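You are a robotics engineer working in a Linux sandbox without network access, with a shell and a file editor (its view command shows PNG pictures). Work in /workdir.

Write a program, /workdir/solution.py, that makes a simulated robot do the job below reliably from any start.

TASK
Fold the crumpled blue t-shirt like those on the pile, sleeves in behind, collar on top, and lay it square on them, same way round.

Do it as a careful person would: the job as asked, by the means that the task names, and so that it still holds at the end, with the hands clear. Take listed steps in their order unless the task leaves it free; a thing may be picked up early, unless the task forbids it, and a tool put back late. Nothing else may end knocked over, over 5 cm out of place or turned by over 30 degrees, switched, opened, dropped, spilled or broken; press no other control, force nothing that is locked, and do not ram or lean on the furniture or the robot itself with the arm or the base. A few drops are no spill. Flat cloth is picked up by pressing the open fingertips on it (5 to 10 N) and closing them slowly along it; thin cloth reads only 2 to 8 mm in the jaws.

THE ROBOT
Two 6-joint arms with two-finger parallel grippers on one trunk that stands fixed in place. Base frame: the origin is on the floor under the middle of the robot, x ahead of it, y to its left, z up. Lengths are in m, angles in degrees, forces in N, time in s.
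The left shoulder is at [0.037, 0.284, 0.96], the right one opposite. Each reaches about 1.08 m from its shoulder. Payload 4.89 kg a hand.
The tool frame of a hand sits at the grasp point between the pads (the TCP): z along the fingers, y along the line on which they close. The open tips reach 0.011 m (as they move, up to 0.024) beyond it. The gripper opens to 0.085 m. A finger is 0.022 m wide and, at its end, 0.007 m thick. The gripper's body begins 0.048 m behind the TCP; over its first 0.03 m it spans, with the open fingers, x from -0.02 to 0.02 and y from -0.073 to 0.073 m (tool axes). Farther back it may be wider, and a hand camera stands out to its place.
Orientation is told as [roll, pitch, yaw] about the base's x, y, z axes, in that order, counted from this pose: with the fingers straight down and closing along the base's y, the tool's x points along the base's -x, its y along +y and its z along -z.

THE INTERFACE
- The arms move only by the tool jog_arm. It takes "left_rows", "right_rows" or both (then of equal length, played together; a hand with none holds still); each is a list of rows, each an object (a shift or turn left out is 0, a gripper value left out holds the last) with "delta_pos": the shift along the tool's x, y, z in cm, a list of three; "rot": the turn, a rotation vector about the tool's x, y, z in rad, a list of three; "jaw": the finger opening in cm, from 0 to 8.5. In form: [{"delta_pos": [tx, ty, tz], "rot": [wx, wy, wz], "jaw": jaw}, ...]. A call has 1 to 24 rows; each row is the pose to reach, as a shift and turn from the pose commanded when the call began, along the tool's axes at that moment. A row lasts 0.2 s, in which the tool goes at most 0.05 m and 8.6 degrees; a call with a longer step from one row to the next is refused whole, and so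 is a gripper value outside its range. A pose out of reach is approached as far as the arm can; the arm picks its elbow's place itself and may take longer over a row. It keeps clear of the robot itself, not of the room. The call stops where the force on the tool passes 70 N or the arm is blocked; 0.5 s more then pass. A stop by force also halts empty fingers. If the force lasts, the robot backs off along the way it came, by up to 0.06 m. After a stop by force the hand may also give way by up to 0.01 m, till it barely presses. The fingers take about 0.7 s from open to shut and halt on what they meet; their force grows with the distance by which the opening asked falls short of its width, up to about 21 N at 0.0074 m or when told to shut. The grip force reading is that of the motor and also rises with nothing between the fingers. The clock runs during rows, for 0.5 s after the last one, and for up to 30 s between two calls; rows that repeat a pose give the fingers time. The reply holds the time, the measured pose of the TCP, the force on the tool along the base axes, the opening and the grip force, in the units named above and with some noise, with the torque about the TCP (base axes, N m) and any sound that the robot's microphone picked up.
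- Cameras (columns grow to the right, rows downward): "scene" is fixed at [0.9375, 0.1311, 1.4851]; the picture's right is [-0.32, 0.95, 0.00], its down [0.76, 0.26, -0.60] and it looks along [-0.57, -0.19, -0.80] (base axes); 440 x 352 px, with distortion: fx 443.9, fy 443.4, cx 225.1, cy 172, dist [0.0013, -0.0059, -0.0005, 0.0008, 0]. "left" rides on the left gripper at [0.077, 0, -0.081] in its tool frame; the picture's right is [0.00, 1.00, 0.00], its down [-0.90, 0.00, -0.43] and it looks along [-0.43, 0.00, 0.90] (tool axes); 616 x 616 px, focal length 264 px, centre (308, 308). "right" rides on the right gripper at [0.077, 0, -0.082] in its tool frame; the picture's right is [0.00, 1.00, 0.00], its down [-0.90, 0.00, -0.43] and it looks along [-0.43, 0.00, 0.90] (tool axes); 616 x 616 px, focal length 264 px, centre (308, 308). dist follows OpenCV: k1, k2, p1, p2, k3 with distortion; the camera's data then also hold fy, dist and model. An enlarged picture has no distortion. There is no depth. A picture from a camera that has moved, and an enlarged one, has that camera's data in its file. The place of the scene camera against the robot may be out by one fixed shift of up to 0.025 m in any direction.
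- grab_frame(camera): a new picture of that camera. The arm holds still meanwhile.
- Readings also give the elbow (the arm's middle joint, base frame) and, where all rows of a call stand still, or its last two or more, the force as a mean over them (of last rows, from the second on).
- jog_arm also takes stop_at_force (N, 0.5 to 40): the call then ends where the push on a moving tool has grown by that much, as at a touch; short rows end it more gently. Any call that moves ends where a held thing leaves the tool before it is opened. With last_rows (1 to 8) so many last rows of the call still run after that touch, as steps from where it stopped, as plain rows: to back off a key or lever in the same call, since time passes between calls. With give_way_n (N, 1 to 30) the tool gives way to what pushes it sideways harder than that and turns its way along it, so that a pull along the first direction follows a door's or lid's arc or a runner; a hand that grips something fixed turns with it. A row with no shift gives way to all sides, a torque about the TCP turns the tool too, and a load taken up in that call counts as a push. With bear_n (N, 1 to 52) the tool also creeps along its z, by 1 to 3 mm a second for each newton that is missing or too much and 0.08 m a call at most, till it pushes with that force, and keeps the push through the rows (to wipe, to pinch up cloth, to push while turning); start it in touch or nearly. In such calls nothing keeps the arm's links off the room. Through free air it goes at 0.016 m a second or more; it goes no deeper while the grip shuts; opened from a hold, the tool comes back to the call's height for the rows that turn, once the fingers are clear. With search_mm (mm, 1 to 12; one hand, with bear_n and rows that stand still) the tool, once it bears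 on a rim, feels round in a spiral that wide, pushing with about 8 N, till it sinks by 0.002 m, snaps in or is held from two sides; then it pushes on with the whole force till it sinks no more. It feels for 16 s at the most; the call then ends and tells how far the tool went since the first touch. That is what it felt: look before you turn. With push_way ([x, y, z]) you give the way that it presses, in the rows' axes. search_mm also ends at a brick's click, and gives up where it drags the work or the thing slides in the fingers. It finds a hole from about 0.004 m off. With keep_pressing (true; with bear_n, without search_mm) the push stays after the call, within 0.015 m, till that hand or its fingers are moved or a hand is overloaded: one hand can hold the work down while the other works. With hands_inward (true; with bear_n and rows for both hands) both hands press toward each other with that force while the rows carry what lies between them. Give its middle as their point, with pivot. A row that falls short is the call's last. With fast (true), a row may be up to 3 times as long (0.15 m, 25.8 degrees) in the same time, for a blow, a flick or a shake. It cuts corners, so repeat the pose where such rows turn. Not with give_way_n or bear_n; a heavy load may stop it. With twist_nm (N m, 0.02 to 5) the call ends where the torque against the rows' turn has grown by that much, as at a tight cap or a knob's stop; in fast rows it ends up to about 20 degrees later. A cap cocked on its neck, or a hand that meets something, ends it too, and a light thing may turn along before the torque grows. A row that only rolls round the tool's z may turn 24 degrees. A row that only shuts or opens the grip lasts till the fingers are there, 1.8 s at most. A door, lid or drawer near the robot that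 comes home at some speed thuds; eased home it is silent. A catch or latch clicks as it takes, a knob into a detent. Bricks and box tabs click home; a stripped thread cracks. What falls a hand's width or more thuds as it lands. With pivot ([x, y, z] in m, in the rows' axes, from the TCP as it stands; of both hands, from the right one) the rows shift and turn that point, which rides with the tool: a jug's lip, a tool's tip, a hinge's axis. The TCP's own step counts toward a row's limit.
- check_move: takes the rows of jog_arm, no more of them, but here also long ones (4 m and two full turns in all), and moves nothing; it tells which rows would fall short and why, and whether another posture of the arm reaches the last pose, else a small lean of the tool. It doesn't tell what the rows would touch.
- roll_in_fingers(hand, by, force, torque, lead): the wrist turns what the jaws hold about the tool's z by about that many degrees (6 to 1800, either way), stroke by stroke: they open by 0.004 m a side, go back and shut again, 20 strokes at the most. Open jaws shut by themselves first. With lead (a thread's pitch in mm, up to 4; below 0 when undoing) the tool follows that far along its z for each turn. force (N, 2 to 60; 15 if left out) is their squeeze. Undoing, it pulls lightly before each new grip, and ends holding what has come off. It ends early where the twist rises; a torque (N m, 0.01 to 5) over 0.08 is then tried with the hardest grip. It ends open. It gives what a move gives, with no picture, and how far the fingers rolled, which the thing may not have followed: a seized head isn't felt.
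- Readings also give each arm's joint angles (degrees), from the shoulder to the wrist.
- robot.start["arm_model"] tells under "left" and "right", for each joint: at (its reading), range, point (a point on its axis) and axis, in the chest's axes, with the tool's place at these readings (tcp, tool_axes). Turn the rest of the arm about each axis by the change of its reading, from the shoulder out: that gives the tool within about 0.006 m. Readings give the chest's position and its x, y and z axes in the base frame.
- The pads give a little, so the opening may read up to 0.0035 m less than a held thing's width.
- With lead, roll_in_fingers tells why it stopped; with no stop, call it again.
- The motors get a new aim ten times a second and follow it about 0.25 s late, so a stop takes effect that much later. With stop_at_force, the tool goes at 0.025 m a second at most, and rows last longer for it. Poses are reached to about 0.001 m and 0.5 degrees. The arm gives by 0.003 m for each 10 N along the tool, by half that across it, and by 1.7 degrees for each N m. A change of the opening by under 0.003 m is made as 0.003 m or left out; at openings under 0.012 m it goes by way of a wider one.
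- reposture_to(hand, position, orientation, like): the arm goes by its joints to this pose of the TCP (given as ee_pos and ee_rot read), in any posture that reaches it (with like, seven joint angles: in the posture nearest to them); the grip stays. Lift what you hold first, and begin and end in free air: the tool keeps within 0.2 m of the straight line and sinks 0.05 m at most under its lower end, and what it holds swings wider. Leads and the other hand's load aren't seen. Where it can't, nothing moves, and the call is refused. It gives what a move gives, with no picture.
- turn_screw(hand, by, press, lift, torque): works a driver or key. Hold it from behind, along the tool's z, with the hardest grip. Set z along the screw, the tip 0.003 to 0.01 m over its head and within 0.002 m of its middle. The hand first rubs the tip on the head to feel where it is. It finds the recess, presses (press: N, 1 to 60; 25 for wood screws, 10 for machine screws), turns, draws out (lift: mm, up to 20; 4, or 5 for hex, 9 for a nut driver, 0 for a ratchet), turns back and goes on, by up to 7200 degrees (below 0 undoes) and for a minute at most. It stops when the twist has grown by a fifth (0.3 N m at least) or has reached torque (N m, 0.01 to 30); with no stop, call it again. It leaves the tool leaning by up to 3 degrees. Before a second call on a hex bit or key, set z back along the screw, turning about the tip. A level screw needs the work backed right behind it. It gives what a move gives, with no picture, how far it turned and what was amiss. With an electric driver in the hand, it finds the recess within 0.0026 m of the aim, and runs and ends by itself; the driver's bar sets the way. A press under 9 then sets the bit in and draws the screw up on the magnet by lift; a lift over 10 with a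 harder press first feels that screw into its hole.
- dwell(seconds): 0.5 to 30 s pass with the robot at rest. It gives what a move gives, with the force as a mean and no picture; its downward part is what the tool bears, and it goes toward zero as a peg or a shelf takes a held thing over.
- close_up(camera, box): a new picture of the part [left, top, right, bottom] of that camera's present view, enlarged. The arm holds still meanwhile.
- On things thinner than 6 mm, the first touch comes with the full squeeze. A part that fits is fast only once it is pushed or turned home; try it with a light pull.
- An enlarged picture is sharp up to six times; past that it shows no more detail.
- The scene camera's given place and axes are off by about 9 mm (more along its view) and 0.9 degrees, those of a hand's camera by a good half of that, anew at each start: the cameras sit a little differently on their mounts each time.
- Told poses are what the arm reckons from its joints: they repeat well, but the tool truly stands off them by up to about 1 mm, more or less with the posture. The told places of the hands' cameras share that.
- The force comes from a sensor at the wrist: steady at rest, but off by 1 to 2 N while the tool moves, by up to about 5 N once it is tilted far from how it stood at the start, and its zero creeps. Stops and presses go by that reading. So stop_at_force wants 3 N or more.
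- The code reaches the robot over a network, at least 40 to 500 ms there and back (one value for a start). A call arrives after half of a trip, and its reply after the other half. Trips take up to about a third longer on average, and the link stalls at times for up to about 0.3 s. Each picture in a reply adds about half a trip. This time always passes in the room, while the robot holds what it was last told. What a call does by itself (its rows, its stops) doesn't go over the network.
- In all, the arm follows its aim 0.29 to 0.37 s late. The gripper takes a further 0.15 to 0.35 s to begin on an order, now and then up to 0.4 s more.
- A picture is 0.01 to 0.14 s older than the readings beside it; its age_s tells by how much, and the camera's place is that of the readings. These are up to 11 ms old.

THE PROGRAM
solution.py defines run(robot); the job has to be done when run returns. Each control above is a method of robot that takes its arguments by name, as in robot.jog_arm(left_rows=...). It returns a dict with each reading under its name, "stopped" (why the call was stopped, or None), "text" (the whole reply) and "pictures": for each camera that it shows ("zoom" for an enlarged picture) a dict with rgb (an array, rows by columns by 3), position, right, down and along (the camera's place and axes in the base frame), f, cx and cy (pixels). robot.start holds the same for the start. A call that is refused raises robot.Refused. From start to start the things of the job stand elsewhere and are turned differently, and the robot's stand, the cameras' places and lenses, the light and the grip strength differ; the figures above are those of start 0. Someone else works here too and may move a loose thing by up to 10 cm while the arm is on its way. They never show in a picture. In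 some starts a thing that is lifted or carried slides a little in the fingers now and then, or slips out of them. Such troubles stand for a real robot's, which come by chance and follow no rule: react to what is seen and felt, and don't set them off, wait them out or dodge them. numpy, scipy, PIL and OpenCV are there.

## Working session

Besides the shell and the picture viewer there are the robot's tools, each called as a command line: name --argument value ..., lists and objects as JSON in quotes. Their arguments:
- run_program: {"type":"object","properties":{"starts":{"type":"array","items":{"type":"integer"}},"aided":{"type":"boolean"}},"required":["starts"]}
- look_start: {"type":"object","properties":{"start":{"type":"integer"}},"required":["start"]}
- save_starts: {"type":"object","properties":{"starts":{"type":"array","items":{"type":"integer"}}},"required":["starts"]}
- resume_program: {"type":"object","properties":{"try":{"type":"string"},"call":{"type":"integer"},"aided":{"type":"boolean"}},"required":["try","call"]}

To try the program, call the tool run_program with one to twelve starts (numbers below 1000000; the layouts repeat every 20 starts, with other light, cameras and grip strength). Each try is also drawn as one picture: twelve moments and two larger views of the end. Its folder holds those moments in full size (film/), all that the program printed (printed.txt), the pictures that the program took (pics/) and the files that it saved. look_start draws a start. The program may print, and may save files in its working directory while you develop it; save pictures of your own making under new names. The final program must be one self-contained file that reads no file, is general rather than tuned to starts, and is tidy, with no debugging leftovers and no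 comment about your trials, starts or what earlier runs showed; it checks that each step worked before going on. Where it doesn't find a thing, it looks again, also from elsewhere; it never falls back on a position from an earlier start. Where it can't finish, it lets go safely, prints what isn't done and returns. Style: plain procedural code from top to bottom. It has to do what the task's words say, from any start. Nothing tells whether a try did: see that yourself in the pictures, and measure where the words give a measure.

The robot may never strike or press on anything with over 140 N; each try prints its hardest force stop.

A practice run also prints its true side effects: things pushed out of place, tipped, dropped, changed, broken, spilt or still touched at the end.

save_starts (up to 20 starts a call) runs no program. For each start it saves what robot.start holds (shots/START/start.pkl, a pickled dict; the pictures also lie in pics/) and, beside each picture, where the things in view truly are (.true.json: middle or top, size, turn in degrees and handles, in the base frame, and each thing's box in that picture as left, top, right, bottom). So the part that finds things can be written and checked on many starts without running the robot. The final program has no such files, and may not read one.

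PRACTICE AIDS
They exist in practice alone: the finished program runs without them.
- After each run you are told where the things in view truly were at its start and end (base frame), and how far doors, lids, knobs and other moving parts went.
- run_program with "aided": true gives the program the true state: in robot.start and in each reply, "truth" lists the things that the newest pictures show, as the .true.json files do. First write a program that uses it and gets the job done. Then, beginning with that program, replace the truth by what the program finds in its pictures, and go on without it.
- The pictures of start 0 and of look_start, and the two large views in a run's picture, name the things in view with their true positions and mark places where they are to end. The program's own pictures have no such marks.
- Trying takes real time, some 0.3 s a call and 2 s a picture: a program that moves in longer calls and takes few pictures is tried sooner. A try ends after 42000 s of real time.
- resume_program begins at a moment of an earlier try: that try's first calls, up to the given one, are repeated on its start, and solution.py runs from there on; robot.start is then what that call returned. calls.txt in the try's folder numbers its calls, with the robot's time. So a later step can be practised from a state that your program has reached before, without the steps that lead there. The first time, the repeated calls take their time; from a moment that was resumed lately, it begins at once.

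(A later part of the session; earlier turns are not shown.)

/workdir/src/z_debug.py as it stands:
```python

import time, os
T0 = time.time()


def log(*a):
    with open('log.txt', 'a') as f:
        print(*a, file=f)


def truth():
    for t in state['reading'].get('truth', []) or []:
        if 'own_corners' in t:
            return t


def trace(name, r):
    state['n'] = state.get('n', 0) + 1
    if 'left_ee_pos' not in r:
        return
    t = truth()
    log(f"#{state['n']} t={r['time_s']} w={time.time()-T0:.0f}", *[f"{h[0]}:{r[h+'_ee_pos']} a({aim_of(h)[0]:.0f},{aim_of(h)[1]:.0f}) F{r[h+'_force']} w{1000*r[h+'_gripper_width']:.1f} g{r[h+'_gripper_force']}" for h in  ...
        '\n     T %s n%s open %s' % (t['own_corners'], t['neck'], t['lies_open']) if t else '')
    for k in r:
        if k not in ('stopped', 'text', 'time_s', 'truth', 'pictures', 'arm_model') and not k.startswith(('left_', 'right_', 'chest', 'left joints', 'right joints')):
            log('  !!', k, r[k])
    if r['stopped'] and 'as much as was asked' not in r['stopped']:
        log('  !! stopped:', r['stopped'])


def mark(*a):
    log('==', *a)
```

```bash
cd /workdir; ls; cat build.sh; cat src/a_motion.py
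```

```text
base.py
build.sh
exp.py
kin.py
mock.py
mont.py
pics
runs
shots
solution.py
src
start0
t1.py
util.py
v
cd /workdir; cat src/a_motion.py src/b_vision.py ${1:-src/c_exp.py} src/z_debug.py > solution.py
import numpy as np
import cv2
from scipy.spatial.transform import Rotation

UP = np.array([0.0, 0.0, 1.0])
HANDS = ('left', 'right')
state = {}


class Failed(Exception):
    """A step could not be done."""


def unit(v):
    v = np.asarray(v, float)
    return v / np.linalg.norm(v, axis=-1, keepdims=True)


def way(degrees):
    return np.array([np.cos(np.radians(degrees)), np.sin(np.radians(degrees))])


def heading(v):
    return float(np.degrees(np.arctan2(v[1], v[0])))


def wrap(degrees, period=360):
    return (degrees + period / 2) % period - period / 2


# ---------------------------------------------------------------- the arms

def place(hand):
    return np.array(state['reading'][hand + '_ee_pos'], float)


def axes(hand):
    turn = Rotation.from_euler('xyz', state['reading'][hand + '_ee_rot'], degrees=True)
    return turn.as_matrix() * [-1, 1, -1]


def aimed(yaw, lean):
    """Tool axes with level jaws, the fingers leaning from straight down toward the heading yaw."""
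    angles = np.stack(np.broadcast_arrays(0.0, -np.asarray(lean, float), yaw), -1)
    return Rotation.from_euler('xyz', angles, degrees=True).as_matrix() * [-1, 1, -1]


def aim_of(hand):
    frame = axes(hand)
    yaw = heading(frame[:2, 1]) - 90
    return wrap(yaw), float(np.degrees(np.arctan2(frame[:2, 2] @ way(yaw), -frame[2, 2])))


def box_gap(points, low, high):
    return np.linalg.norm(np.maximum(np.maximum(low - points, points - high), 0), axis=-1)


def room(hand, tcp, frames):
    """How much room (m) the arm has with the tool at tcp, for each of the tool frames."""
    side = 1 if hand == 'right' else -1
    base = np.array([0.06, -0.42 * side, 0.96])
    across, closing, fingers = frames[..., 0], frames[..., 1], frames[..., 2]
    wrist = tcp - 0.242 * fingers
    radius = np.linalg.norm((wrist - base)[:, :2], axis=1)
    swing = np.arctan2(wrist[:, 1] - base[1], wrist[:, 0] - base[0])
    swing -= side * np.arcsin(np.minimum(0.134 / radius, 1))
    ahead = np.stack([np.cos(swing), np.sin(swing), 0 * swing], 1)
    inward = side * np.cross(UP, ahead)
    link = np.cross(fingers, side * inward)
    bend = np.linalg.norm(link, axis=1)
    link /= bend[:, None] + 1e-9
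    forearm = wrist - 0.1 * link - 0.127 * inward
    out, high = ((forearm - base) * ahead).sum(1), forearm[:, 2] - base[2]
    reach = np.hypot(out, high)
    fold = np.arccos(np.clip((reach ** 2 - 0.425 ** 2 - 0.392 ** 2) / (2 * 0.425 * 0.392), -1, 1))
    rise = np.arctan2(out, high) - np.arctan2(0.392 * np.sin(fold), 0.425 + 0.392 * np.cos(fold))
    elbow = base + 0.425 * (np.sin(rise)[:, None] * ahead + np.cos(rise)[:, None] * UP)
    roll = np.arccos(np.clip(-(link * across).sum(1), -1, 1))
    body = [(elbow + (forearm - elbow) * t, 0.045) for t in np.linspace(0.125, 1, 8)]
    body += [(elbow - 0.03 * inward, 0.06), (forearm - 0.03 * inward, 0.045), (wrist - 0.1 * link, 0.045),
             (wrist, 0.055), (tcp - 0.17 * fingers, 0.045), (tcp - 0.11 * fingers, 0.045)]
    grip = [(tcp - 0.06 * fingers + s * closing, 0.022) for s in (-0.04, 0.04)]
    grip.append((tcp - 0.09 * fingers + 0.075 * across, 0.022))
    points = np.stack([p for p, _ in body + grip])
    radii = np.array([r for _, r in body + grip])[:, None]
    gaps = [(box_gap(points, *state['panel']) - radii).min(0),
            (box_gap(points, *state['table']) - radii).min(0) + 0.01,
            (box_gap(points[:len(body)], *STAND) - radii[:len(body)]).min(0) - 0.03,
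            (0.816 - reach) * 2, (reach - 0.22) / 2, (radius - 0.17) / 2,
            (bend - 0.3) / 4, (np.radians(168) - roll) / 4]
    if 'pile_box' in state:
        gaps.append((box_gap(points, *state['pile_box']) - radii).min(0) + 0.01)
    return np.min(gaps, 0)


STAND = np.array([-0.2, -0.6, 0.0]), np.array([0.17, 0.6, 0.8])
YAWS, LEANS = (g.ravel() for g in np.meshgrid(np.arange(-180, 180, 10.0), np.arange(-100, 101, 10.0)))
FRAMES = aimed(YAWS, LEANS)


def crowding(hand, tcp, frames=FRAMES):
    return 40 * np.maximum(0.035 - room(hand, np.asarray(tcp, float), frames), 0) ** 2 / 0.035 ** 2


def plan(hand, points, last=None, like=None):
    """The tool's (yaw, lean) at each point: turning little, with room, and ending at last if given."""
    def turning(yaw, lean):
        return (wrap(YAWS[:, None] - yaw) ** 2 + (LEANS[:, None] - lean) ** 2) / 900

    steps = turning(YAWS, LEANS)
    cost, trail = turning(*aim_of(hand))[:, 0], []
    for i, point in enumerate(points):
        if i:
            total = steps + cost
            trail.append(total.argmin(1))
            cost = total.min(1)
        cost = cost + crowding(hand, point) + 0.02 * (LEANS / 30) ** 2
        if like is not None:
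            cost = cost + 0.3 * turning(*like)[:, 0]
    if last is not None:
        cost = cost + 100 * turning(*last)[:, 0]
    chosen = [cost.argmin()]
    for back in reversed(trail):
        chosen.insert(0, back[chosen[0]])
    aims = [(YAWS[k], LEANS[k]) for k in chosen]
    return aims if last is None else aims[:-1] + [last]


def call(name, **arguments):
    reply = getattr(state['robot'], name)(**arguments)
    state['reading'] = reply
    trace(name, reply)
    return reply


def play(poses, jaw=None, **options):
    """Run the hands through poses (hand -> list of (position, axes)), one pose a row."""
    count = len(next(iter(poses.values())))
    size = int(np.ceil(count / np.ceil(count / 24)))
    for first in range(0, count, size):
        rows = {}
        for hand, track in poses.items():
            origin, frame = place(hand), axes(hand)
            rows[hand + '_rows'] = [{'delta_pos': (100 * frame.T @ (p - origin)).tolist(),
                                     'rot': Rotation.from_matrix(frame.T @ f).as_rotvec().tolist()}
                                    for p, f in track[first:first + size]]
            if jaw is not None:
                rows[hand + '_rows'][0]['jaw'] = jaw
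        reply = call('jog_arm', **rows, **options)
        if first + size < count and any(np.linalg.norm(place(h) - t[first + size][0]) > 0.0495 * (1 + 2 * ('fast' in options))
                                        for h, t in poses.items()):
            raise Failed('an arm could not follow its path')
        if reply['stopped']:
            break
    return reply


def move(paths, speed=0.22, ends=None, like=None, jaw=None, **options):
    """Move the hands together through their points (hand -> list of positions, equally many)."""
    corners = {h: np.vstack([place(h), np.array(p, float)]) for h, p in paths.items()}
    legs = np.max([np.linalg.norm(np.diff(c, axis=0), axis=1) for c in corners.values()], 0)
    marks = np.concatenate([[0]] + [i + np.arange(1, n + 1) / n for i, n in enumerate(np.ceil(legs / 0.09 + 1e-6))])
    tracks = {}
    for hand, corner in corners.items():
        points = np.stack([np.interp(marks, np.arange(len(corner)), corner[:, k]) for k in range(3)], 1)
        end = (ends or {}).get(hand)
        aims = np.array([aim_of(hand)] + plan(hand, points[1:], end, (like or {}).get(hand)))
        aims[:, 0] = np.unwrap(aims[:, 0], period=360)
        tracks[hand] = np.hstack([points, aims])
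    needs = [np.maximum(np.linalg.norm(np.diff(t[:, :3], axis=0), axis=1) / (0.2 * speed),
                        np.linalg.norm(np.diff(t[:, 3:], axis=0), axis=1) / 7.5) for t in tracks.values()]
    clock = np.concatenate([[0], np.cumsum(np.max(needs, 0) + 1e-6)])
    ticks = np.linspace(0, clock[-1], int(np.ceil(clock[-1])) + 1)[1:]
    poses = {}
    for hand, track in tracks.items():
        rows = np.stack([np.interp(ticks, clock, track[:, k]) for k in range(5)], 1)
        poses[hand] = list(zip(rows[:, :3], aimed(rows[:, 3], rows[:, 4])))
    return play(poses, jaw, **options)


def shift(offsets, speed=0.2, jaw=None, **options):
    """Move the hands straight by their offsets, without turning them."""
    count = max(1, int(np.ceil(max(np.linalg.norm(o) for o in offsets.values()) / (0.2 * speed))))
    return play({h: [(place(h) + np.array(o) * (i + 1) / count, axes(h)) for i in range(count)]
                 for h, o in offsets.items()}, jaw, **options)


def grip(hands, opening):
    return call('jog_arm', **{hand + '_rows': [{'jaw': opening}] for hand in hands})


def holds(hand):
    return state['reading'][hand + '_gripper_width'] > 0.001
```

```bash
cd /workdir; cat src/b_vision.py; cat src/c_exp.py; cat src/z_debug.py
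```

```text
# ---------------------------------------------------------------- seeing

CORNER, CELL, CELLS = np.array([0.30, -0.30]), 0.002, (470, 560)
GRID = np.stack(np.meshgrid(*[CORNER[k] + CELL * np.arange(CELLS[k]) for k in (0, 1)], indexing='ij'), -1)


def project(picture, points):
    offset = np.asarray(points, float) - picture['position']
    depth = np.maximum(offset @ picture['along'], 1e-3)
    return np.stack([picture['cx'] + picture['f'] * (offset @ picture['right']) / depth,
                     picture['cy'] + picture['f'] * (offset @ picture['down']) / depth], -1)


def from_above(picture, height):
    """The picture redrawn as a map of the level at that height."""
    pixel = project(picture, np.dstack([GRID, np.full(CELLS, height)])).astype('f4')
    return cv2.remap(np.ascontiguousarray(picture['rgb']), pixel[..., 0], pixel[..., 1], cv2.INTER_LINEAR)


def blue_in(rgb):
    light = np.log(cv2.GaussianBlur(rgb.astype('f4'), (0, 0), 1.0) + 4)
    return (light[..., 2] - light[..., 1] > 0.08) & (light[..., 2] - light[..., 0] > 0.22)


def shirt_points(hand):
    picture = state['robot'].grab_frame(camera=hand)['pictures'][hand]
    state['n'] = state.get('n', 0) + 1
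    mask = blue_in(from_above(picture, 0.745)) & (GRID[..., 1] < 0.36) & (GRID[..., 1] > -0.2)
    mask = cv2.morphologyEx(mask.astype('u1'), cv2.MORPH_OPEN, np.ones((2, 2), 'u1'))
    count, labels, stats, _ = cv2.connectedComponentsWithStats(mask)
    if count < 2:
        raise Failed('no shirt in view')
    return GRID[labels == 1 + np.argmax(stats[1:, 4])]


def tip_toward(points, direction, depth=0.03):
    """Where to pinch the point of the cloth that lies farthest that way, and which way it points."""
    tip = points[np.argmax(points @ direction)]
    near = np.linalg.norm(points - tip, axis=1)
    return points[near < depth].mean(0), heading(tip - points[near < 0.05].mean(0))


def pinch_aim(hand, spot, along, slack=30):
    """The least leaning aim with room at the spot whose jaws close across the heading along."""
    cost = crowding(hand, spot) + (LEANS / 15) ** 2 + (wrap(YAWS - along, 180) / slack) ** 2
    cost += (wrap(YAWS - aim_of(hand)[0]) / 120) ** 2
    best = np.argmin(cost)
    if room(hand, spot, FRAMES[best:best + 1])[0] < 0.01:
        raise Failed('the cloth lies out of reach')
    return YAWS[best], LEANS[best]


def pinch(hand, xy, along, opening=3.5, level=0.74):
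    aim = pinch_aim(hand, np.append(xy, level + 0.025), along)
    frame = aimed(*aim)
    spot = np.append(xy, level) - 0.0235 * frame[:, 2] + 0.011 * abs(frame[2, 0]) * UP
    move({hand: [spot + 0.09 * UP, spot + 0.012 * UP]}, ends={hand: aim}, like={hand: aim}, jaw=opening)
    play({hand: [(spot + d * UP, frame) for d in (0.008, 0.004, 0, -0.004)]}, stop_at_force=4)
    r = grip([hand], 0)
    if state['reading'][hand + '_gripper_force'] < 15:
        log(r['text'])
    shift({hand: 0.04 * UP}, speed=0.1)
    mark('pinched', hand, np.round(xy, 3), aim)


def park():
    here = place('right')
    aside = min(here[1], -0.38) if here[0] > 0.43 else here[1]
    shift({'right': [0, aside - here[1], 0]})
    shift({'right': [0.32 - here[0], 0, 0]})


def overview():
    move({'left': [place('left') + 0.06 * UP, (0.6, 0.1, 1.28)]}, ends={'left': (0, 14)}, jaw=8.5)
    pts = shirt_points('left')
    state['robot'].close_up(camera='left', box=[138, 10, 478, 350])
    state['n'] += 1
    return pts


def kind(hand):
    c = np.array(truth()['own_corners'])
    d = np.linalg.norm(c - place(hand), axis=1)
    mark(hand, 'holds', int(d.argmin()), np.round(d, 3))
    return int(d.argmin())


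def run(robot):
    state.update(robot=robot, reading=robot.start)
    state['panel'] = np.array([0.455, -0.25, 0]), np.array([1.23, -0.2, 1.30])
    state['table'] = np.array([0.41, -0.2, 0.70]), np.array([1.21, 1.0, 0.74])
    xs = [0.5912, 0.5376, 0.5919, 0.6207, 0.5693, 0.5316, 0.6429, 0.533, 0.5365, 0.5884, 0.5279, 0.5452]
    v = int(np.argmin(np.abs(np.array(xs) - place('left')[0])))
    park()
    move({'right': [(0.28, -0.2, 1.1)]}, ends={'right': (20, 0)})
    xy, along = [((0.645, -0.112), 90), ((0.645, -0.112), 0), ((0.655, -0.013), 90), ((0.87, -0.08), 0), ((0.70, 0.05), 0), ((0.77, -0.06), 0)][v % 6]
    if v % 6 == 5:
        move({'left': [(*xy, 0.95), (*xy, 0.83)]}, ends={'left': (0, 0)}, jaw=3)
        grip(['left'], 0)
    else:
        pinch('left', np.array(xy), along, opening=3)
    move({'left': [(0.6, 0.05, 1.1), (0.5, 0.08, 1.56)]})
    kind('left')
    move({'left': [(0.62, 0.16, 1.41), (0.92, 0.34, 1.02)], 'right': [place('right'), (0.42, 0.04, 1.1)]}, ends={'right': (30, 15)})
    pinch('right', *tip_toward(shirt_points('right'), way(210)))
    move({'right': [(0.56, 0.1, 1.1)], 'left': [(0.8, 0.32, 1.02)]})
    grip(['left'], 8.5)
    move({'right': [(0.58, 0.12, 1.25), (0.66, 0.16, 1.56)], 'left': [(0.8, 0.45, 1.1), (0.62, 0.5, 1.1)]})
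    kind('right')
    move({'right': [(0.55, 0.12, 1.43), (0.27, 0.0, 1.12)], 'left': [place('left'), (0.68, 0.2, 1.12)]}, ends={'left': (0, 5)})
    pinch('left', *tip_toward(shirt_points('left'), way(15)))
    span = 0.56 if v < 6 else 0.63
    r0, r1 = np.array([0.45, -0.1, 1.3]), np.array([0.27, 0.02, 1.0])
    u = np.append(way(60), 0) * span
    move({'left': [(0.66, 0.25, 1.1), r0 + u], 'right': [(0.36, -0.05, 1.2), r0]})
    kl, kr = kind('left'), kind('right')
    move({'left': [r1 + u], 'right': [r1]})
    c = np.array(truth()['own_corners'])
    if {kl, kr} not in ({0, 2}, {0, 3}, {1, 2}, {1, 3}):
        mark('no diagonal')
        return
    apex = c[5 - max(kl, kr)]
    free = 'left' if kl > 1 else 'right'
    grip([free], 8.5)
    if free == 'left':
        move({'left': [(0.62, 0.4, 1.12), (0.66, 0.15, 1.15)]}, ends={'left': (0, 5)})
    else:
        move({'right': [(0.3, 0.02, 1.1), (0.5, 0.15, 1.12)]}, ends={'right': (30, 10)})
    pts = shirt_points(free)
    apex = np.array(truth()['own_corners'])[5 - max(kl, kr)]
    pts = pts[np.linalg.norm(pts - apex[:2], axis=1) < 0.06]
    pinch(free, *tip_toward(pts, unit(apex[:2] - pts.mean(0))))
    u = np.array([0.44, 0, 0])
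    r0 = np.array([0.44, 0.42, 1.42])
    move({'right': [(0.42, 0.1, 1.1), r0], 'left': [(0.72, 0.32, 1.1), r0 + u]})
    kind('left'), kind('right')
    for i in range(7):
        before = np.array(state['reading']['left_force'])
        shift({'left': [0.02, 0, 0]})
        if before[0] - state['reading']['left_force'][0] > 1.2:
            break
    u = place('left') - place('right') - [0.01, 0, 0]
    path = np.array([(0.44, 0.36, 1.33), (0.44, 0.15, 1.08), (0.44, -0.02, 0.85), (0.44, -0.08, 0.785)])
    move({'right': path, 'left': path + u}, speed=0.18)
    grip(HANDS, 4)
    shift({'left': 0.08 * UP, 'right': 0.08 * UP})
    move({'right': [(0.3, -0.15, 1.05)]})
    overview()

import time, os
T0 = time.time()


def log(*a):
    with open('log.txt', 'a') as f:
        print(*a, file=f)


def truth():
    for t in state['reading'].get('truth', []) or []:
        if 'own_corners' in t:
            return t


def trace(name, r):
    state['n'] = state.get('n', 0) + 1
    if 'left_ee_pos' not in r:
        return
    t = truth()
    log(f"#{state['n']} t={r['time_s']} w={time.time()-T0:.0f}", *[f"{h[0]}:{r[h+'_ee_pos']} a({aim_of(h)[0]:.0f},{aim_of(h)[1]:.0f}) F{r[h+'_force']} w{1000*r[h+'_gripper_width']:.1f} g{r[h+'_gripper_force']}" for h in HANDS],
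        '\n     T %s n%s open %s' % (t['own_corners'], t['neck'], t['lies_open']) if t else '')
    for k in r:
        if k not in ('stopped', 'text', 'time_s', 'truth', 'pictures', 'arm_model') and not k.startswith(('left_', 'right_', 'chest', 'left joints', 'right joints')):
            log('  !!', k, r[k])
    if r['stopped'] and 'as much as was asked' not in r['stopped']:
        log('  !! stopped:', r['stopped'])


def mark(*a):
    log('==', *a)
```

```bash
cd /workdir; cat mock.py; cat t1.py; cat kin.py; cat util.py; cat mont.py; ls runs
```

```text
"""Kinematic stand-in for the robot: checks row limits, reach and clearances, draws flat polygons."""
import numpy as np, cv2, pickle, sys, os, importlib.util, time
from scipy.spatial.transform import Rotation as Rot
import kin
class Refused(Exception): pass
class Mock:
    Refused=Refused
    def __init__(s,i=0,scene=None,verbose=True):
        s.start=pickle.load(open(f'/workdir/shots/{i}/start.pkl','rb'))
        s.p={h:np.array(s.start[h+'_ee_pos']) for h in ('left','right')}
        s.R={h:kin.rpy(*s.start[h+'_ee_rot']) for h in s.p}
        s.w={h:0.085 for h in s.p}; s.t=0; s.n=0; s.scene=scene; s.verbose=verbose; s.truth=None; s.j={}; s.cpu=time.process_time(); s.think=0
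    def reply(s,stopped=None):
        r={'stopped':stopped,'text':'','time_s':round(s.t,1),'pictures':{}}
        for h in s.p:
            r[h+'_ee_pos']=s.p[h].round(4).tolist()
            r[h+'_ee_rot']=Rot.from_matrix(s.R[h]@kin.DOWN).as_euler('xyz',degrees=True).round(1).tolist()
            r[h+'_force']=[0,0,0]; r[h+'_gripper_width']=s.w[h]; r[h+'_gripper_force']=20
        if s.truth: r['truth']=s.truth(s)
        s.cpu=time.process_time()
        return r
    def jog_arm(s,left_rows=None,right_rows=None,fast=False,stop_at_force=None,**kw):
        s.think+=time.process_time()-s.cpu
        s.n+=1; rows={h:r for h,r in (('left',left_rows),('right',right_rows)) if r}
        n={len(r) for r in rows.values()}; assert len(n)==1; n=n.pop(); assert 1<=n<=24
        p0,R0=dict(s.p),dict(s.R); worst={}; k=3 if fast else 1
        def w(name,v,i):
            if name not in worst or v<worst[name][0]: worst[name]=(v,i)
        for i in range(n):
            for h,r in rows.items():
                p=p0[h]+R0[h]@np.array(r[i].get('delta_pos',[0,0,0]))/100; R=R0[h]@Rot.from_rotvec(r[i].get('rot',[0,0,0])).as_matrix()
                if np.linalg.norm(p-s.p[h])>0.05*k or np.degrees(Rot.from_matrix(R@s.R[h].T).magnitude())>8.6*k: raise Refused(f'row {i} too far')
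                s.p[h],s.R[h]=p,R
                if 'jaw' in r[i]: assert 0<=r[i]['jaw']<=8.5; s.w[h]=max(0.003,r[i]['jaw']/100)
            K={h:kin.ik(h,s.p[h],s.R[h]) for h in s.p}
            for h in rows:
                q=K[h]
                if q is None: w(h+' inner',-1,i); continue
                w(h+' reach',0.816-q['L']+0.012,i)
                if 'caps' not in q: continue
                w(h+' panel',kin.panel(q),i); w(h+' table',kin.table(q)+0.01,i)
                w(h+' stand',kin.boxdist(q['caps'][2:6],np.array([-0.2,-0.6,0]),np.array([0.17,0.6,0.8]))-0.02,i)
                w(h+' sing',(q['sing']-0.2)/4,i); w(h+' j7',(175-abs(q['j'][6]))/300,i); w(h+' j4',(164-q['j'][3])/300,i)
                if h in s.j: w(h+' jump',(45*k-abs(q['j']-s.j[h]).max())/300,i)
                s.j[h]=q['j']
            if all(q and 'caps' in q for q in K.values()): w('arms',kin.armdist(K['left'],K['right'])-0.01,i)
        s.t+=0.2*n+0.9+(1.2 if n==1 else 0)+(0.8 if stop_at_force else 0)
        bad={a:(round(v,3),i) for a,(v,i) in worst.items() if v<0.014}
        if s.verbose or bad: print(s.n,'t=%.0f'%s.t,n,*[f'{h[0]}{s.p[h].round(2)}' for h in rows],'BAD '+str(bad) if bad else '')
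        return s.reply('as much as was asked' if stop_at_force else None)
    def dwell(s,seconds): s.n+=1; s.t+=seconds; return s.reply()
    def picture(s,camera,box=None):
        s.n+=1; s.t+=0.4
        if camera=='scene': return {'pictures':{'scene':s.start['pictures']['scene']},'text':'','stopped':None}
        R=s.R[camera]; pic={'position':s.p[camera]+R@[0.077,0,-0.081],'right':R@[0,1,0],'down':R@[-0.9025,0,-0.4307],'along':R@[-0.4307,0,0.9025],'f':263.7,'cx':308.,'cy':308.}
        if box is not None:
            z=616/max(box[2]-box[0],box[3]-box[1]); pic.update(f=263.7*z,cx=(308-box[0])*z,cy=(308-box[1])*z)
        u,v=np.meshgrid(np.arange(616),np.arange(616))
        d=pic['along']+((u-pic['cx'])/pic['f'])[...,None]*pic['right']+((v-pic['cy'])/pic['f'])[...,None]*pic['down']
        im=np.zeros((616,616,3),'u1'); im[:]=(150,145,130)
        def paint(poly,z,col):
            t=(z-pic['position'][2])/d[...,2]; P=pic['position'][:2]+d[...,:2]*t[...,None]
            m=np.zeros((1400,1600),'u1'); cv2.fillPoly(m,[((np.array(poly)[:,::-1]+[0.4,0])*1000).astype('i4')],1)
            k=cv2.remap(m,((P[...,1]+0.4)*1000).astype('f4'),(P[...,0]*1000).astype('f4'),cv2.INTER_NEAREST)
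            im[(k>0)&(t>0)]=col
        paint([(0.41,-0.2),(1.21,-0.2),(1.21,1),(0.41,1)],0.74,(90,120,97))
        for item in s.scene(s): paint(*item)
        pic['rgb']=im; s.cpu=time.process_time()
        return {'pictures':{'zoom' if box is not None else camera:pic},'text':'','stopped':None}
    def grab_frame(s,camera): return s.picture(camera)
    def close_up(s,camera,box): return s.picture(camera,box)
    def check_move(s,**kw): return {'text':''}
BLUE=(60,78,105)
def load(path='/workdir/solution.py'):
    os.makedirs('/tmp/mock',exist_ok=True); os.chdir('/tmp/mock')
    if os.path.exists('log.txt'): os.remove('log.txt')
    spec=importlib.util.spec_from_file_location('sol',path); m=importlib.util.module_from_spec(spec); spec.loader.exec_module(m); return m
import mock, numpy as np, sys
for case in (0,1):
    m=mock.load()
    def scene(s):
        tip=np.array((0.53,0.1) if s.n<16 else (0.68,0.17) if s.n<28 else [(0.65,0.25),(0.55,0.07)][case]); d=m.way(30 if s.n<16 else 195 if s.n<28 else 150); e=np.array([-d[1],d[0]])
        return [([tip,tip+0.3*d+0.1*e,tip+0.3*d-0.1*e],0.745,mock.BLUE)]
    r=mock.Mock(case*7,scene,verbose=case==0)
    def truth(s):
        l,rr=s.p['left'].tolist(),s.p['right'].tolist()
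        c=[l,[0,0,0],rr,[0.65,0.25,0.74]] if case==0 else [rr,[0,0,0],l,[0.55,0.07,0.74]]
        return [dict(own_corners=c,neck=0,lies_open=0)]
    r.truth=truth
    m.run(r); print('think',r.think)
import numpy as np
from scipy.spatial.transform import Rotation as Rot
DOWN=np.diag([-1.,1,-1])
def rpy(r=0,p=0,y=0): return Rot.from_euler('xyz',[r,p,y],degrees=True).as_matrix()@DOWN
Z=np.array([0,0,1.])
def ik(hand,p,R,flip=False):
    s=1 if hand=='right' else -1
    B=np.array([0.06,-0.42*s,0.96]); a=R[:,2]
    W=np.asarray(p,float)-0.242*a; d=W-B; r=np.hypot(d[0],d[1])
    if r<0.135: return None
    phi=np.arctan2(d[1],d[0])-s*np.arcsin(0.134/r)
    h=np.array([np.cos(phi),np.sin(phi),0]); n=s*np.cross(Z,h)
    e=np.cross(np.cross(Z,h),a)*-1
    m=np.linalg.norm(e); e=e/m*(-1 if flip else 1)
    W1=W-0.1*e-0.127*n
    u,v=(W1-B)@h,(W1-B)[2]; L=np.hypot(u,v)
    c=(L*L-0.425**2-0.392**2)/(2*0.425*0.392)
    if abs(c)>1: return dict(ok=False,L=L)
    j4=np.arccos(c); j2=np.arctan2(u,v)-np.arctan2(0.392*np.sin(j4),0.425+0.392*np.cos(j4))
    E=B+0.425*(np.sin(j2)*h+np.cos(j2)*Z)+0.007*n
    j5=np.degrees(j2+j4)-90+np.degrees(np.arctan2(e[2],e@h))+90
    j6=np.degrees(np.arccos(np.clip(a@n,-1,1)))
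    # roll: zero when tool x = -e
    j7=np.degrees(np.arctan2(np.cross(-e,R[:,0])@a,-e@R[:,0]))
    j=np.array([np.degrees(s*phi),np.degrees(j2),0,np.degrees(j4),j5,j6,j7*s])
    caps=[(B+0.138*n,E+0.131*n,0.06),(E-0.03*n,E+0.17*n,0.06),(E,W1,0.045),(W1-0.03*n,W1+0.127*n,0.045),(W1+0.127*n,W+0.02*e,0.045),(W-0.03*a,p-0.09*a,0.045),
          (p-0.06*a-0.05*R[:,1],p-0.06*a+0.05*R[:,1],0.025),(p-0.09*a,p-0.09*a+0.075*R[:,0],0.022),(p-0.04*R[:,1],p+0.04*R[:,1],0.012)]
    return dict(ok=2<j[3]<164 and -66<j5<273,L=L,j=j,caps=caps,sing=m)
def boxdist(caps,lo,hi):
    best=9
    for a,b,r in caps:
        P=a+np.linspace(0,1,25)[:,None]*(b-a)
        d=np.linalg.norm(np.maximum(np.maximum(lo-P,P-hi),0),axis=1).min()-r
        best=min(best,d)
    return best
def panel(k): return boxdist(k['caps'],np.array([0.455,-0.25,0]),np.array([1.23,-0.2,1.30]))
def table(k): return boxdist(k['caps'][:-1],np.array([0.41,-0.2,0.70]),np.array([1.21,1.0,0.74]))
def armdist(k1,k2):
    t=np.linspace(0,1,15)[:,None]; best=9
    for a,b,r in k1['caps']:
        for c,d,q in k2['caps']:
            best=min(best,np.linalg.norm((a+t*(b-a))[:,None]-(c+t*(d-c))[None],axis=2).min()-r-q)
    return best
import numpy as np, cv2, pickle, json
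def proj(p, P):
    d=np.asarray(P,float)-np.asarray(p['position'])
    z=d@np.asarray(p['along']); x=d@np.asarray(p['right'])/z; y=d@np.asarray(p['down'])/z
    if 'dist' in p:
        k1,k2,p1,p2,k3=p['dist']; r2=x*x+y*y; k=1+k1*r2+k2*r2*r2+k3*r2**3
        x,y=x*k+2*p1*x*y+p2*(r2+2*x*x), y*k+p1*(r2+2*y*y)+2*p2*x*y
    return np.stack([p['cx']+p['f']*x,p['cy']+p.get('fy',p['f'])*y],-1),z
def ray(p,u,v):
    return np.asarray(p['along'])+np.asarray(p['right'])*(u-p['cx'])/p['f']+np.asarray(p['down'])*(v-p['cy'])/p.get('fy',p['f'])
def hit(p,u,v,val,ax=2):
    r=ray(p,u,v); o=np.asarray(p['position']); return o+r*(val-o[ax])/r[ax]
def rect(p,z,x0=0.3,x1=1.3,y0=-0.4,y1=1.1,s=0.002):
    xs=np.arange(x0,x1,s); ys=np.arange(y0,y1,s)
    X,Y=np.meshgrid(xs,ys,indexing='ij')
    uv,d=proj(p,np.stack([X,Y,np.full_like(X,z)],-1))
    uv[d<0.01]=-100
    return cv2.remap(np.ascontiguousarray(p['rgb']),uv[...,0].astype('f4'),uv[...,1].astype('f4'),cv2.INTER_LINEAR)
def grid(im,x0=0.3,y0=-0.4,s=0.002):
    im=im.copy()
    for x in np.arange(-1,2,0.1):
        r=int(round((x-x0)/s))
        if 0<=r<im.shape[0]: cv2.line(im,(0,r),(8,r),(255,255,0),1); cv2.putText(im,'%.1f'%x,(10,r+4),0,0.35,(255,255,0),1)
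        c=int(round((x-y0)/s))
        if 0<=c<im.shape[1]: cv2.line(im,(c,0),(c,8),(255,255,0),1); cv2.putText(im,'%.1f'%x,(c-10,20),0,0.35,(255,255,0),1)
        for y in np.arange(-1,2,0.1):
            c=int(round((y-y0)/s))
            if 0<=r<im.shape[0] and 0<=c<im.shape[1]: im[r,c]=(255,255,0)
    return im
def loadpic(path):
    p=json.load(open(path[:-4]+'.json')); p['rgb']=cv2.imread(path)[...,::-1].copy()
    for k in ('position','right','down','along'): p[k]=np.array(p[k])
    return p
def start(i): return pickle.load(open(f'/workdir/shots/{i}/start.pkl','rb'))
def save(path,rgb): cv2.imwrite(path,np.ascontiguousarray(rgb[...,::-1]))
import sys,cv2,numpy as np,glob
def mont(files,out,cols=4,h=400,rot=False,label=True):
    ims=[]
    for f in files:
        m=cv2.imread(f) if isinstance(f,str) else f
        if rot: m=m[::-1,::-1].copy()
        m=cv2.resize(m,(int(m.shape[1]*h/m.shape[0]),h),interpolation=cv2.INTER_AREA)
        if label and isinstance(f,str): cv2.putText(m,f.replace('runs/','').replace('pics/','').replace('start','s')[:-4],(3,14),0,0.45,(0,255,255),1)
        ims.append(m)
    w=max(m.shape[1] for m in ims)
    ims=[cv2.copyMakeBorder(m,0,0,0,w-m.shape[1],0) for m in ims]
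    while len(ims)%cols: ims.append(np.zeros_like(ims[0]))
    cv2.imwrite(out,np.vstack([np.hstack(ims[i:i+cols]) for i in range(0,len(ims),cols)]),[cv2.IMWRITE_JPEG_QUALITY,88])
if __name__=='__main__':
    mont(sys.argv[4:],sys.argv[1],int(sys.argv[2]),abs(int(sys.argv[3])),int(sys.argv[3])<0)
002_start1
003_start0
004_start0
004_start1
004_start2
004_start3
005_start3
006_start4
006_start5
006_start6
006_start7
006_start8
006_start9
```

```bash
cd /workdir; ls v; ls runs/005_start3 runs/005_start3/film runs/005_start3/pics runs/006_start4/film; cat runs/005_start3/printed.txt | head -50
```

```text
a.jpg
b.jpg
starts0.jpg
starts1.jpg
starts2.jpg
starts3.jpg
runs/005_start3:
calls.txt
film
film.png
log.txt
pics
printed.txt
solution.py

runs/005_start3/film:
00_0s.png
01_7s.png
02_16s.png
03_27s.png
04_35s.png
05_41s.png
06_45s.png
07_51s.png
08_56s.png
09_62s.png
10_68s.png
11_70s.png

runs/005_start3/pics:
023_right.json
023_right.png
027_right.json
027_right.png
029_scene.json
029_scene.png
039_scene.json
039_scene.png
048_left.json
048_left.png
049_zoom.json
049_zoom.png

runs/006_start4/film:
00_0s.png
01_0s.png
02_6s.png
03_6s.png
04_6s.png
05_6s.png
06_13s.png
07_13s.png
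08_13s.png
09_13s.png
10_13s.png
11_13s.png
```

View /workdir/start0/pics/000_scene.png

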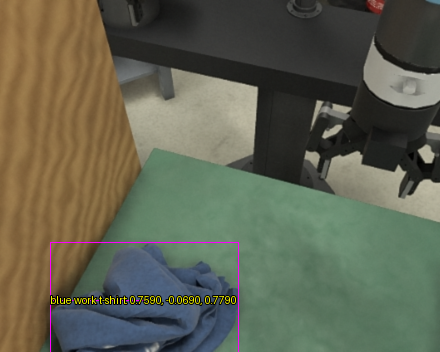

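View /workdir/start0/pics/000_left.png

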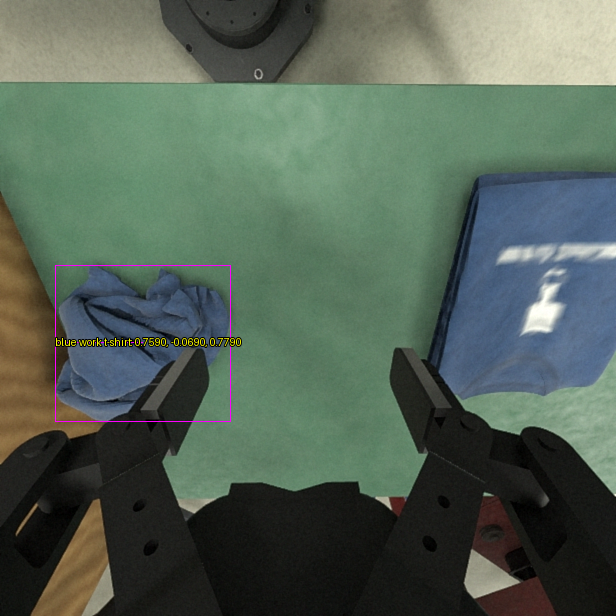

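View /workdir/runs/005_start3/film.png

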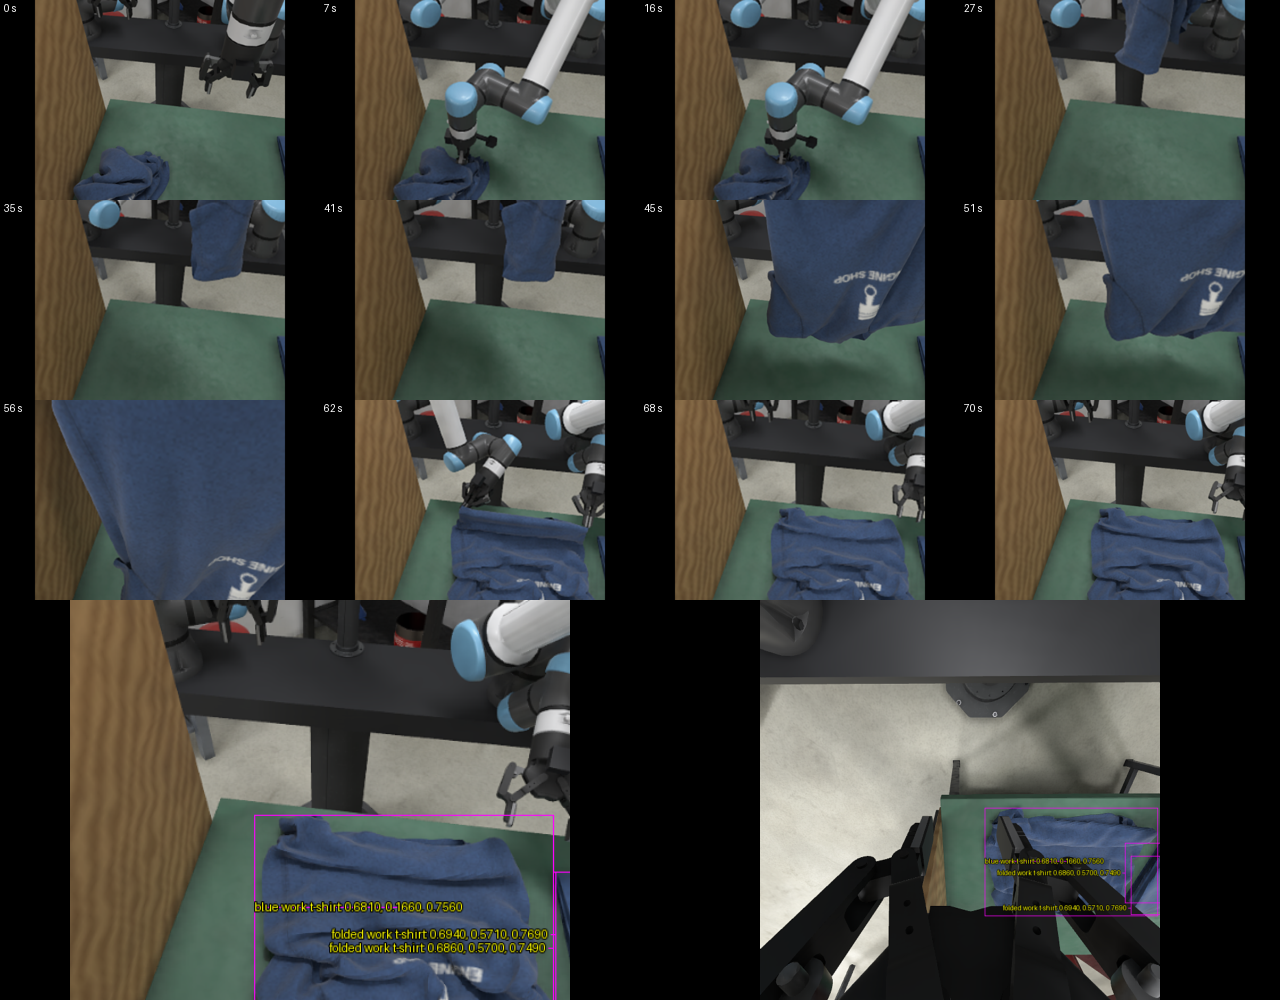

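```bash
cd /workdir; cat runs/005_start3/log.txt | cut -c1-330 | tail -60; cat shots/0/pics/*left.true.json 2>/dev/null | head -80; ls shots/0 shots/0/pics
```

```text
snap right  [([[0.523, 0.086, 1.719], [0.465, 0.11, 1.399], [0.65, 0.11, 1.119], [0.522, 0.204, 1.317]], [0.486, 0.151, 1.145])]
[grabbed] t=41.4 wall=160 l:[0.5179, 0.1215, 1.7791] Fz-2.9 w0.002 g29.9 r:[0.4756, 0.1125, 1.4106] Fz-3.5 w0.0023 g29.6 
     T [[0.521, 0.089, 1.718], [0.473, 0.11, 1.397], [0.653, 0.105, 1.119], [0.529, 0.209, 1.317]] n[0.495, 0.162, 1.144] open 0.08
snap right  [([[0.521, 0.089, 1.718], [0.473, 0.11, 1.397], [0.652, 0.107, 1.119], [0.527, 0.208, 1.317]], [0.493, 0.159, 1.144])]
[spread] t=44.7 wall=250 l:[0.5806, 0.2705, 1.4802] Fz-2.8 w0.002 g30.1 r:[0.5607, -0.0299, 1.4498] Fz-4.3 w0.0023 g29.9 
     T [[0.574, 0.209, 1.408], [0.553, -0.03, 1.437], [0.61, -0.071, 0.906], [0.548, 0.284, 1.004]] n[0.586, 0.166, 0.835] open 0.14
snap scene  [([[0.571, 0.209, 1.408], [0.552, -0.03, 1.437], [0.597, -0.064, 0.906], [0.558, 0.274, 1.001]], [0.606, 0.178, 0.835])]
[wider] t=46.6 wall=307 l:[0.5803, 0.2904, 1.4796] Fz-2.6 w0.002 g29.7 r:[0.5602, -0.0299, 1.4499] Fz-3.7 w0.0023 g29.8 
     T [[0.568, 0.229, 1.409], [0.552, -0.03, 1.437], [0.566, -0.032, 0.905], [0.569, 0.294, 0.999]] n[0.599, 0.184, 0.835] open 0.12
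[-2.3, -2.8, -2.6] [-3.2, 3.8, -3.7]
[wider] t=48.2 wall=349 l:[0.5811, 0.3102, 1.4806] Fz-2.8 w0.002 g29.8 r:[0.5603, -0.0299, 1.4498] Fz-3.9 w0.0023 g30.1 
     T [[0.568, 0.247, 1.411], [0.552, -0.03, 1.437], [0.583, -0.033, 0.906], [0.568, 0.311, 1.0]] n[0.591, 0.193, 0.837] open 0.13
[-2.3, -2.5, -2.8] [-3.0, 3.9, -3.9]
[wider] t=49.7 wall=395 l:[0.5803, 0.3301, 1.4802] Fz-2.6 w0.002 g30.0 r:[0.5602, -0.0299, 1.4499] Fz-3.7 w0.0023 g29.6 
     T [[0.572, 0.258, 1.416], [0.552, -0.03, 1.437], [0.594, -0.021, 0.907], [0.566, 0.326, 1.0]] n[0.594, 0.203, 0.838] open 0.13
[-2.2, -2.4, -2.6] [-2.7, 4.0, -3.7]
[wider] t=51.3 wall=435 l:[0.5802, 0.3504, 1.4802] Fz-3.1 w0.002 g30.3 r:[0.5602, -0.0299, 1.4498] Fz-3.9 w0.0023 g30.2 
     T [[0.579, 0.272, 1.42], [0.552, -0.03, 1.437], [0.608, -0.01, 0.91], [0.568, 0.342, 0.999]] n[0.595, 0.213, 0.84] open 0.13
[-2.4, -2.5, -3.1] [-2.8, 3.9, -3.9]
[wider] t=52.9 wall=482 l:[0.5809, 0.3705, 1.4798] Fz-2.8 w0.002 g29.8 r:[0.5602, -0.0298, 1.4498] Fz-4.1 w0.0023 g30.3 
     T [[0.585, 0.285, 1.429], [0.552, -0.03, 1.437], [0.618, 0.004, 0.914], [0.566, 0.36, 0.999]] n[0.585, 0.217, 0.844] open 0.14
[-2.6, -2.5, -2.8] [-2.8, 4.5, -4.1]
[wider] t=54.5 wall=516 l:[0.5806, 0.3895, 1.4806] Fz-2.8 w0.002 g29.3 r:[0.5602, -0.0294, 1.4499] Fz-3.9 w0.0023 g29.6 
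     T [[0.579, 0.298, 1.443], [0.552, -0.029, 1.437], [0.619, 0.025, 0.92], [0.567, 0.373, 1.0]] n[0.588, 0.225, 0.847] open 0.13
[-2.4, -3.9, -2.8] [-2.6, 5.2, -3.9]
snap scene  [([[0.746, 0.277, 1.383], [0.731, -0.038, 1.409], [0.827, -0.018, 0.881], [0.758, 0.335, 0.93]], [0.811, 0.168, 0.794])]
  !! left hand out of reach, approached as far as the arm can row 8 (row 8: the arm would meet the robot's body; short by 0.031 m and 0.0 degrees)
[laid] t=62.2 wall=605 l:[0.5186, 0.37, 0.8445] Fz-1.3 w0.002 g30.1 r:[0.501, -0.0387, 0.8203] Fz-2.7 w0.0023 g30.1 
     T [[0.516, 0.279, 0.809], [0.492, -0.032, 0.811], [0.812, -0.026, 0.741], [0.719, 0.348, 0.741]] n[0.746, 0.165, 0.745] open 0.44
  !! left hand out of reach, approached as far as the arm can row 2 (row 2: the arm would meet the robot's body; short by 0.03 m and 0.0 degrees)
  !! left hand out of reach, approached as far as the arm can row 1 (row 1: the arm would meet the robot's body; short by 0.029 m and 0.0 degrees)
[look] t=69.5 wall=658 l:[0.5076, 0.3701, 0.8686] Fz-1.4 w0.085 g0.0 r:[0.2997, -0.1489, 1.0498] Fz-0.8 w0.0499 g0.1 
     T [[0.476, 0.28, 0.755], [0.47, -0.052, 0.767], [0.812, -0.026, 0.741], [0.719, 0.348, 0.741]] n[0.746, 0.165, 0.745] open 0.49
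snap left  [([[0.476, 0.28, 0.755], [0.47, -0.052, 0.767], [0.812, -0.026, 0.741], [0.719, 0.348, 0.741]], [0.746, 0.165, 0.745])]
{"time_s": 0.0, "things": [{"name": "blue work t-shirt", "centre": [0.759, -0.069, 0.779], "corners": [[0.802, -0.19, 0.786], [0.903, -0.073, 0.743], [0.662, 0.062, 0.752], [0.625, -0.115, 0.746]], "top_z": 0.852, "own_corners": [[0.64, -0.013, 0.742], [0.715, -0.046, 0.742], [0.74, -0.135, 0.741], [0.692, 0.059, 0.741]], "lies_open": 0.14, "neck": [0.879, -0.091, 0.742], "box": [55, 265, 230, 421]}]}shots/0:
pics
start.pkl

shots/0/pics:
000_left.json
000_left.png
000_left.true.json
000_right.json
000_right.png
000_right.true.json
000_scene.json
000_scene.png
000_scene.true.json
```

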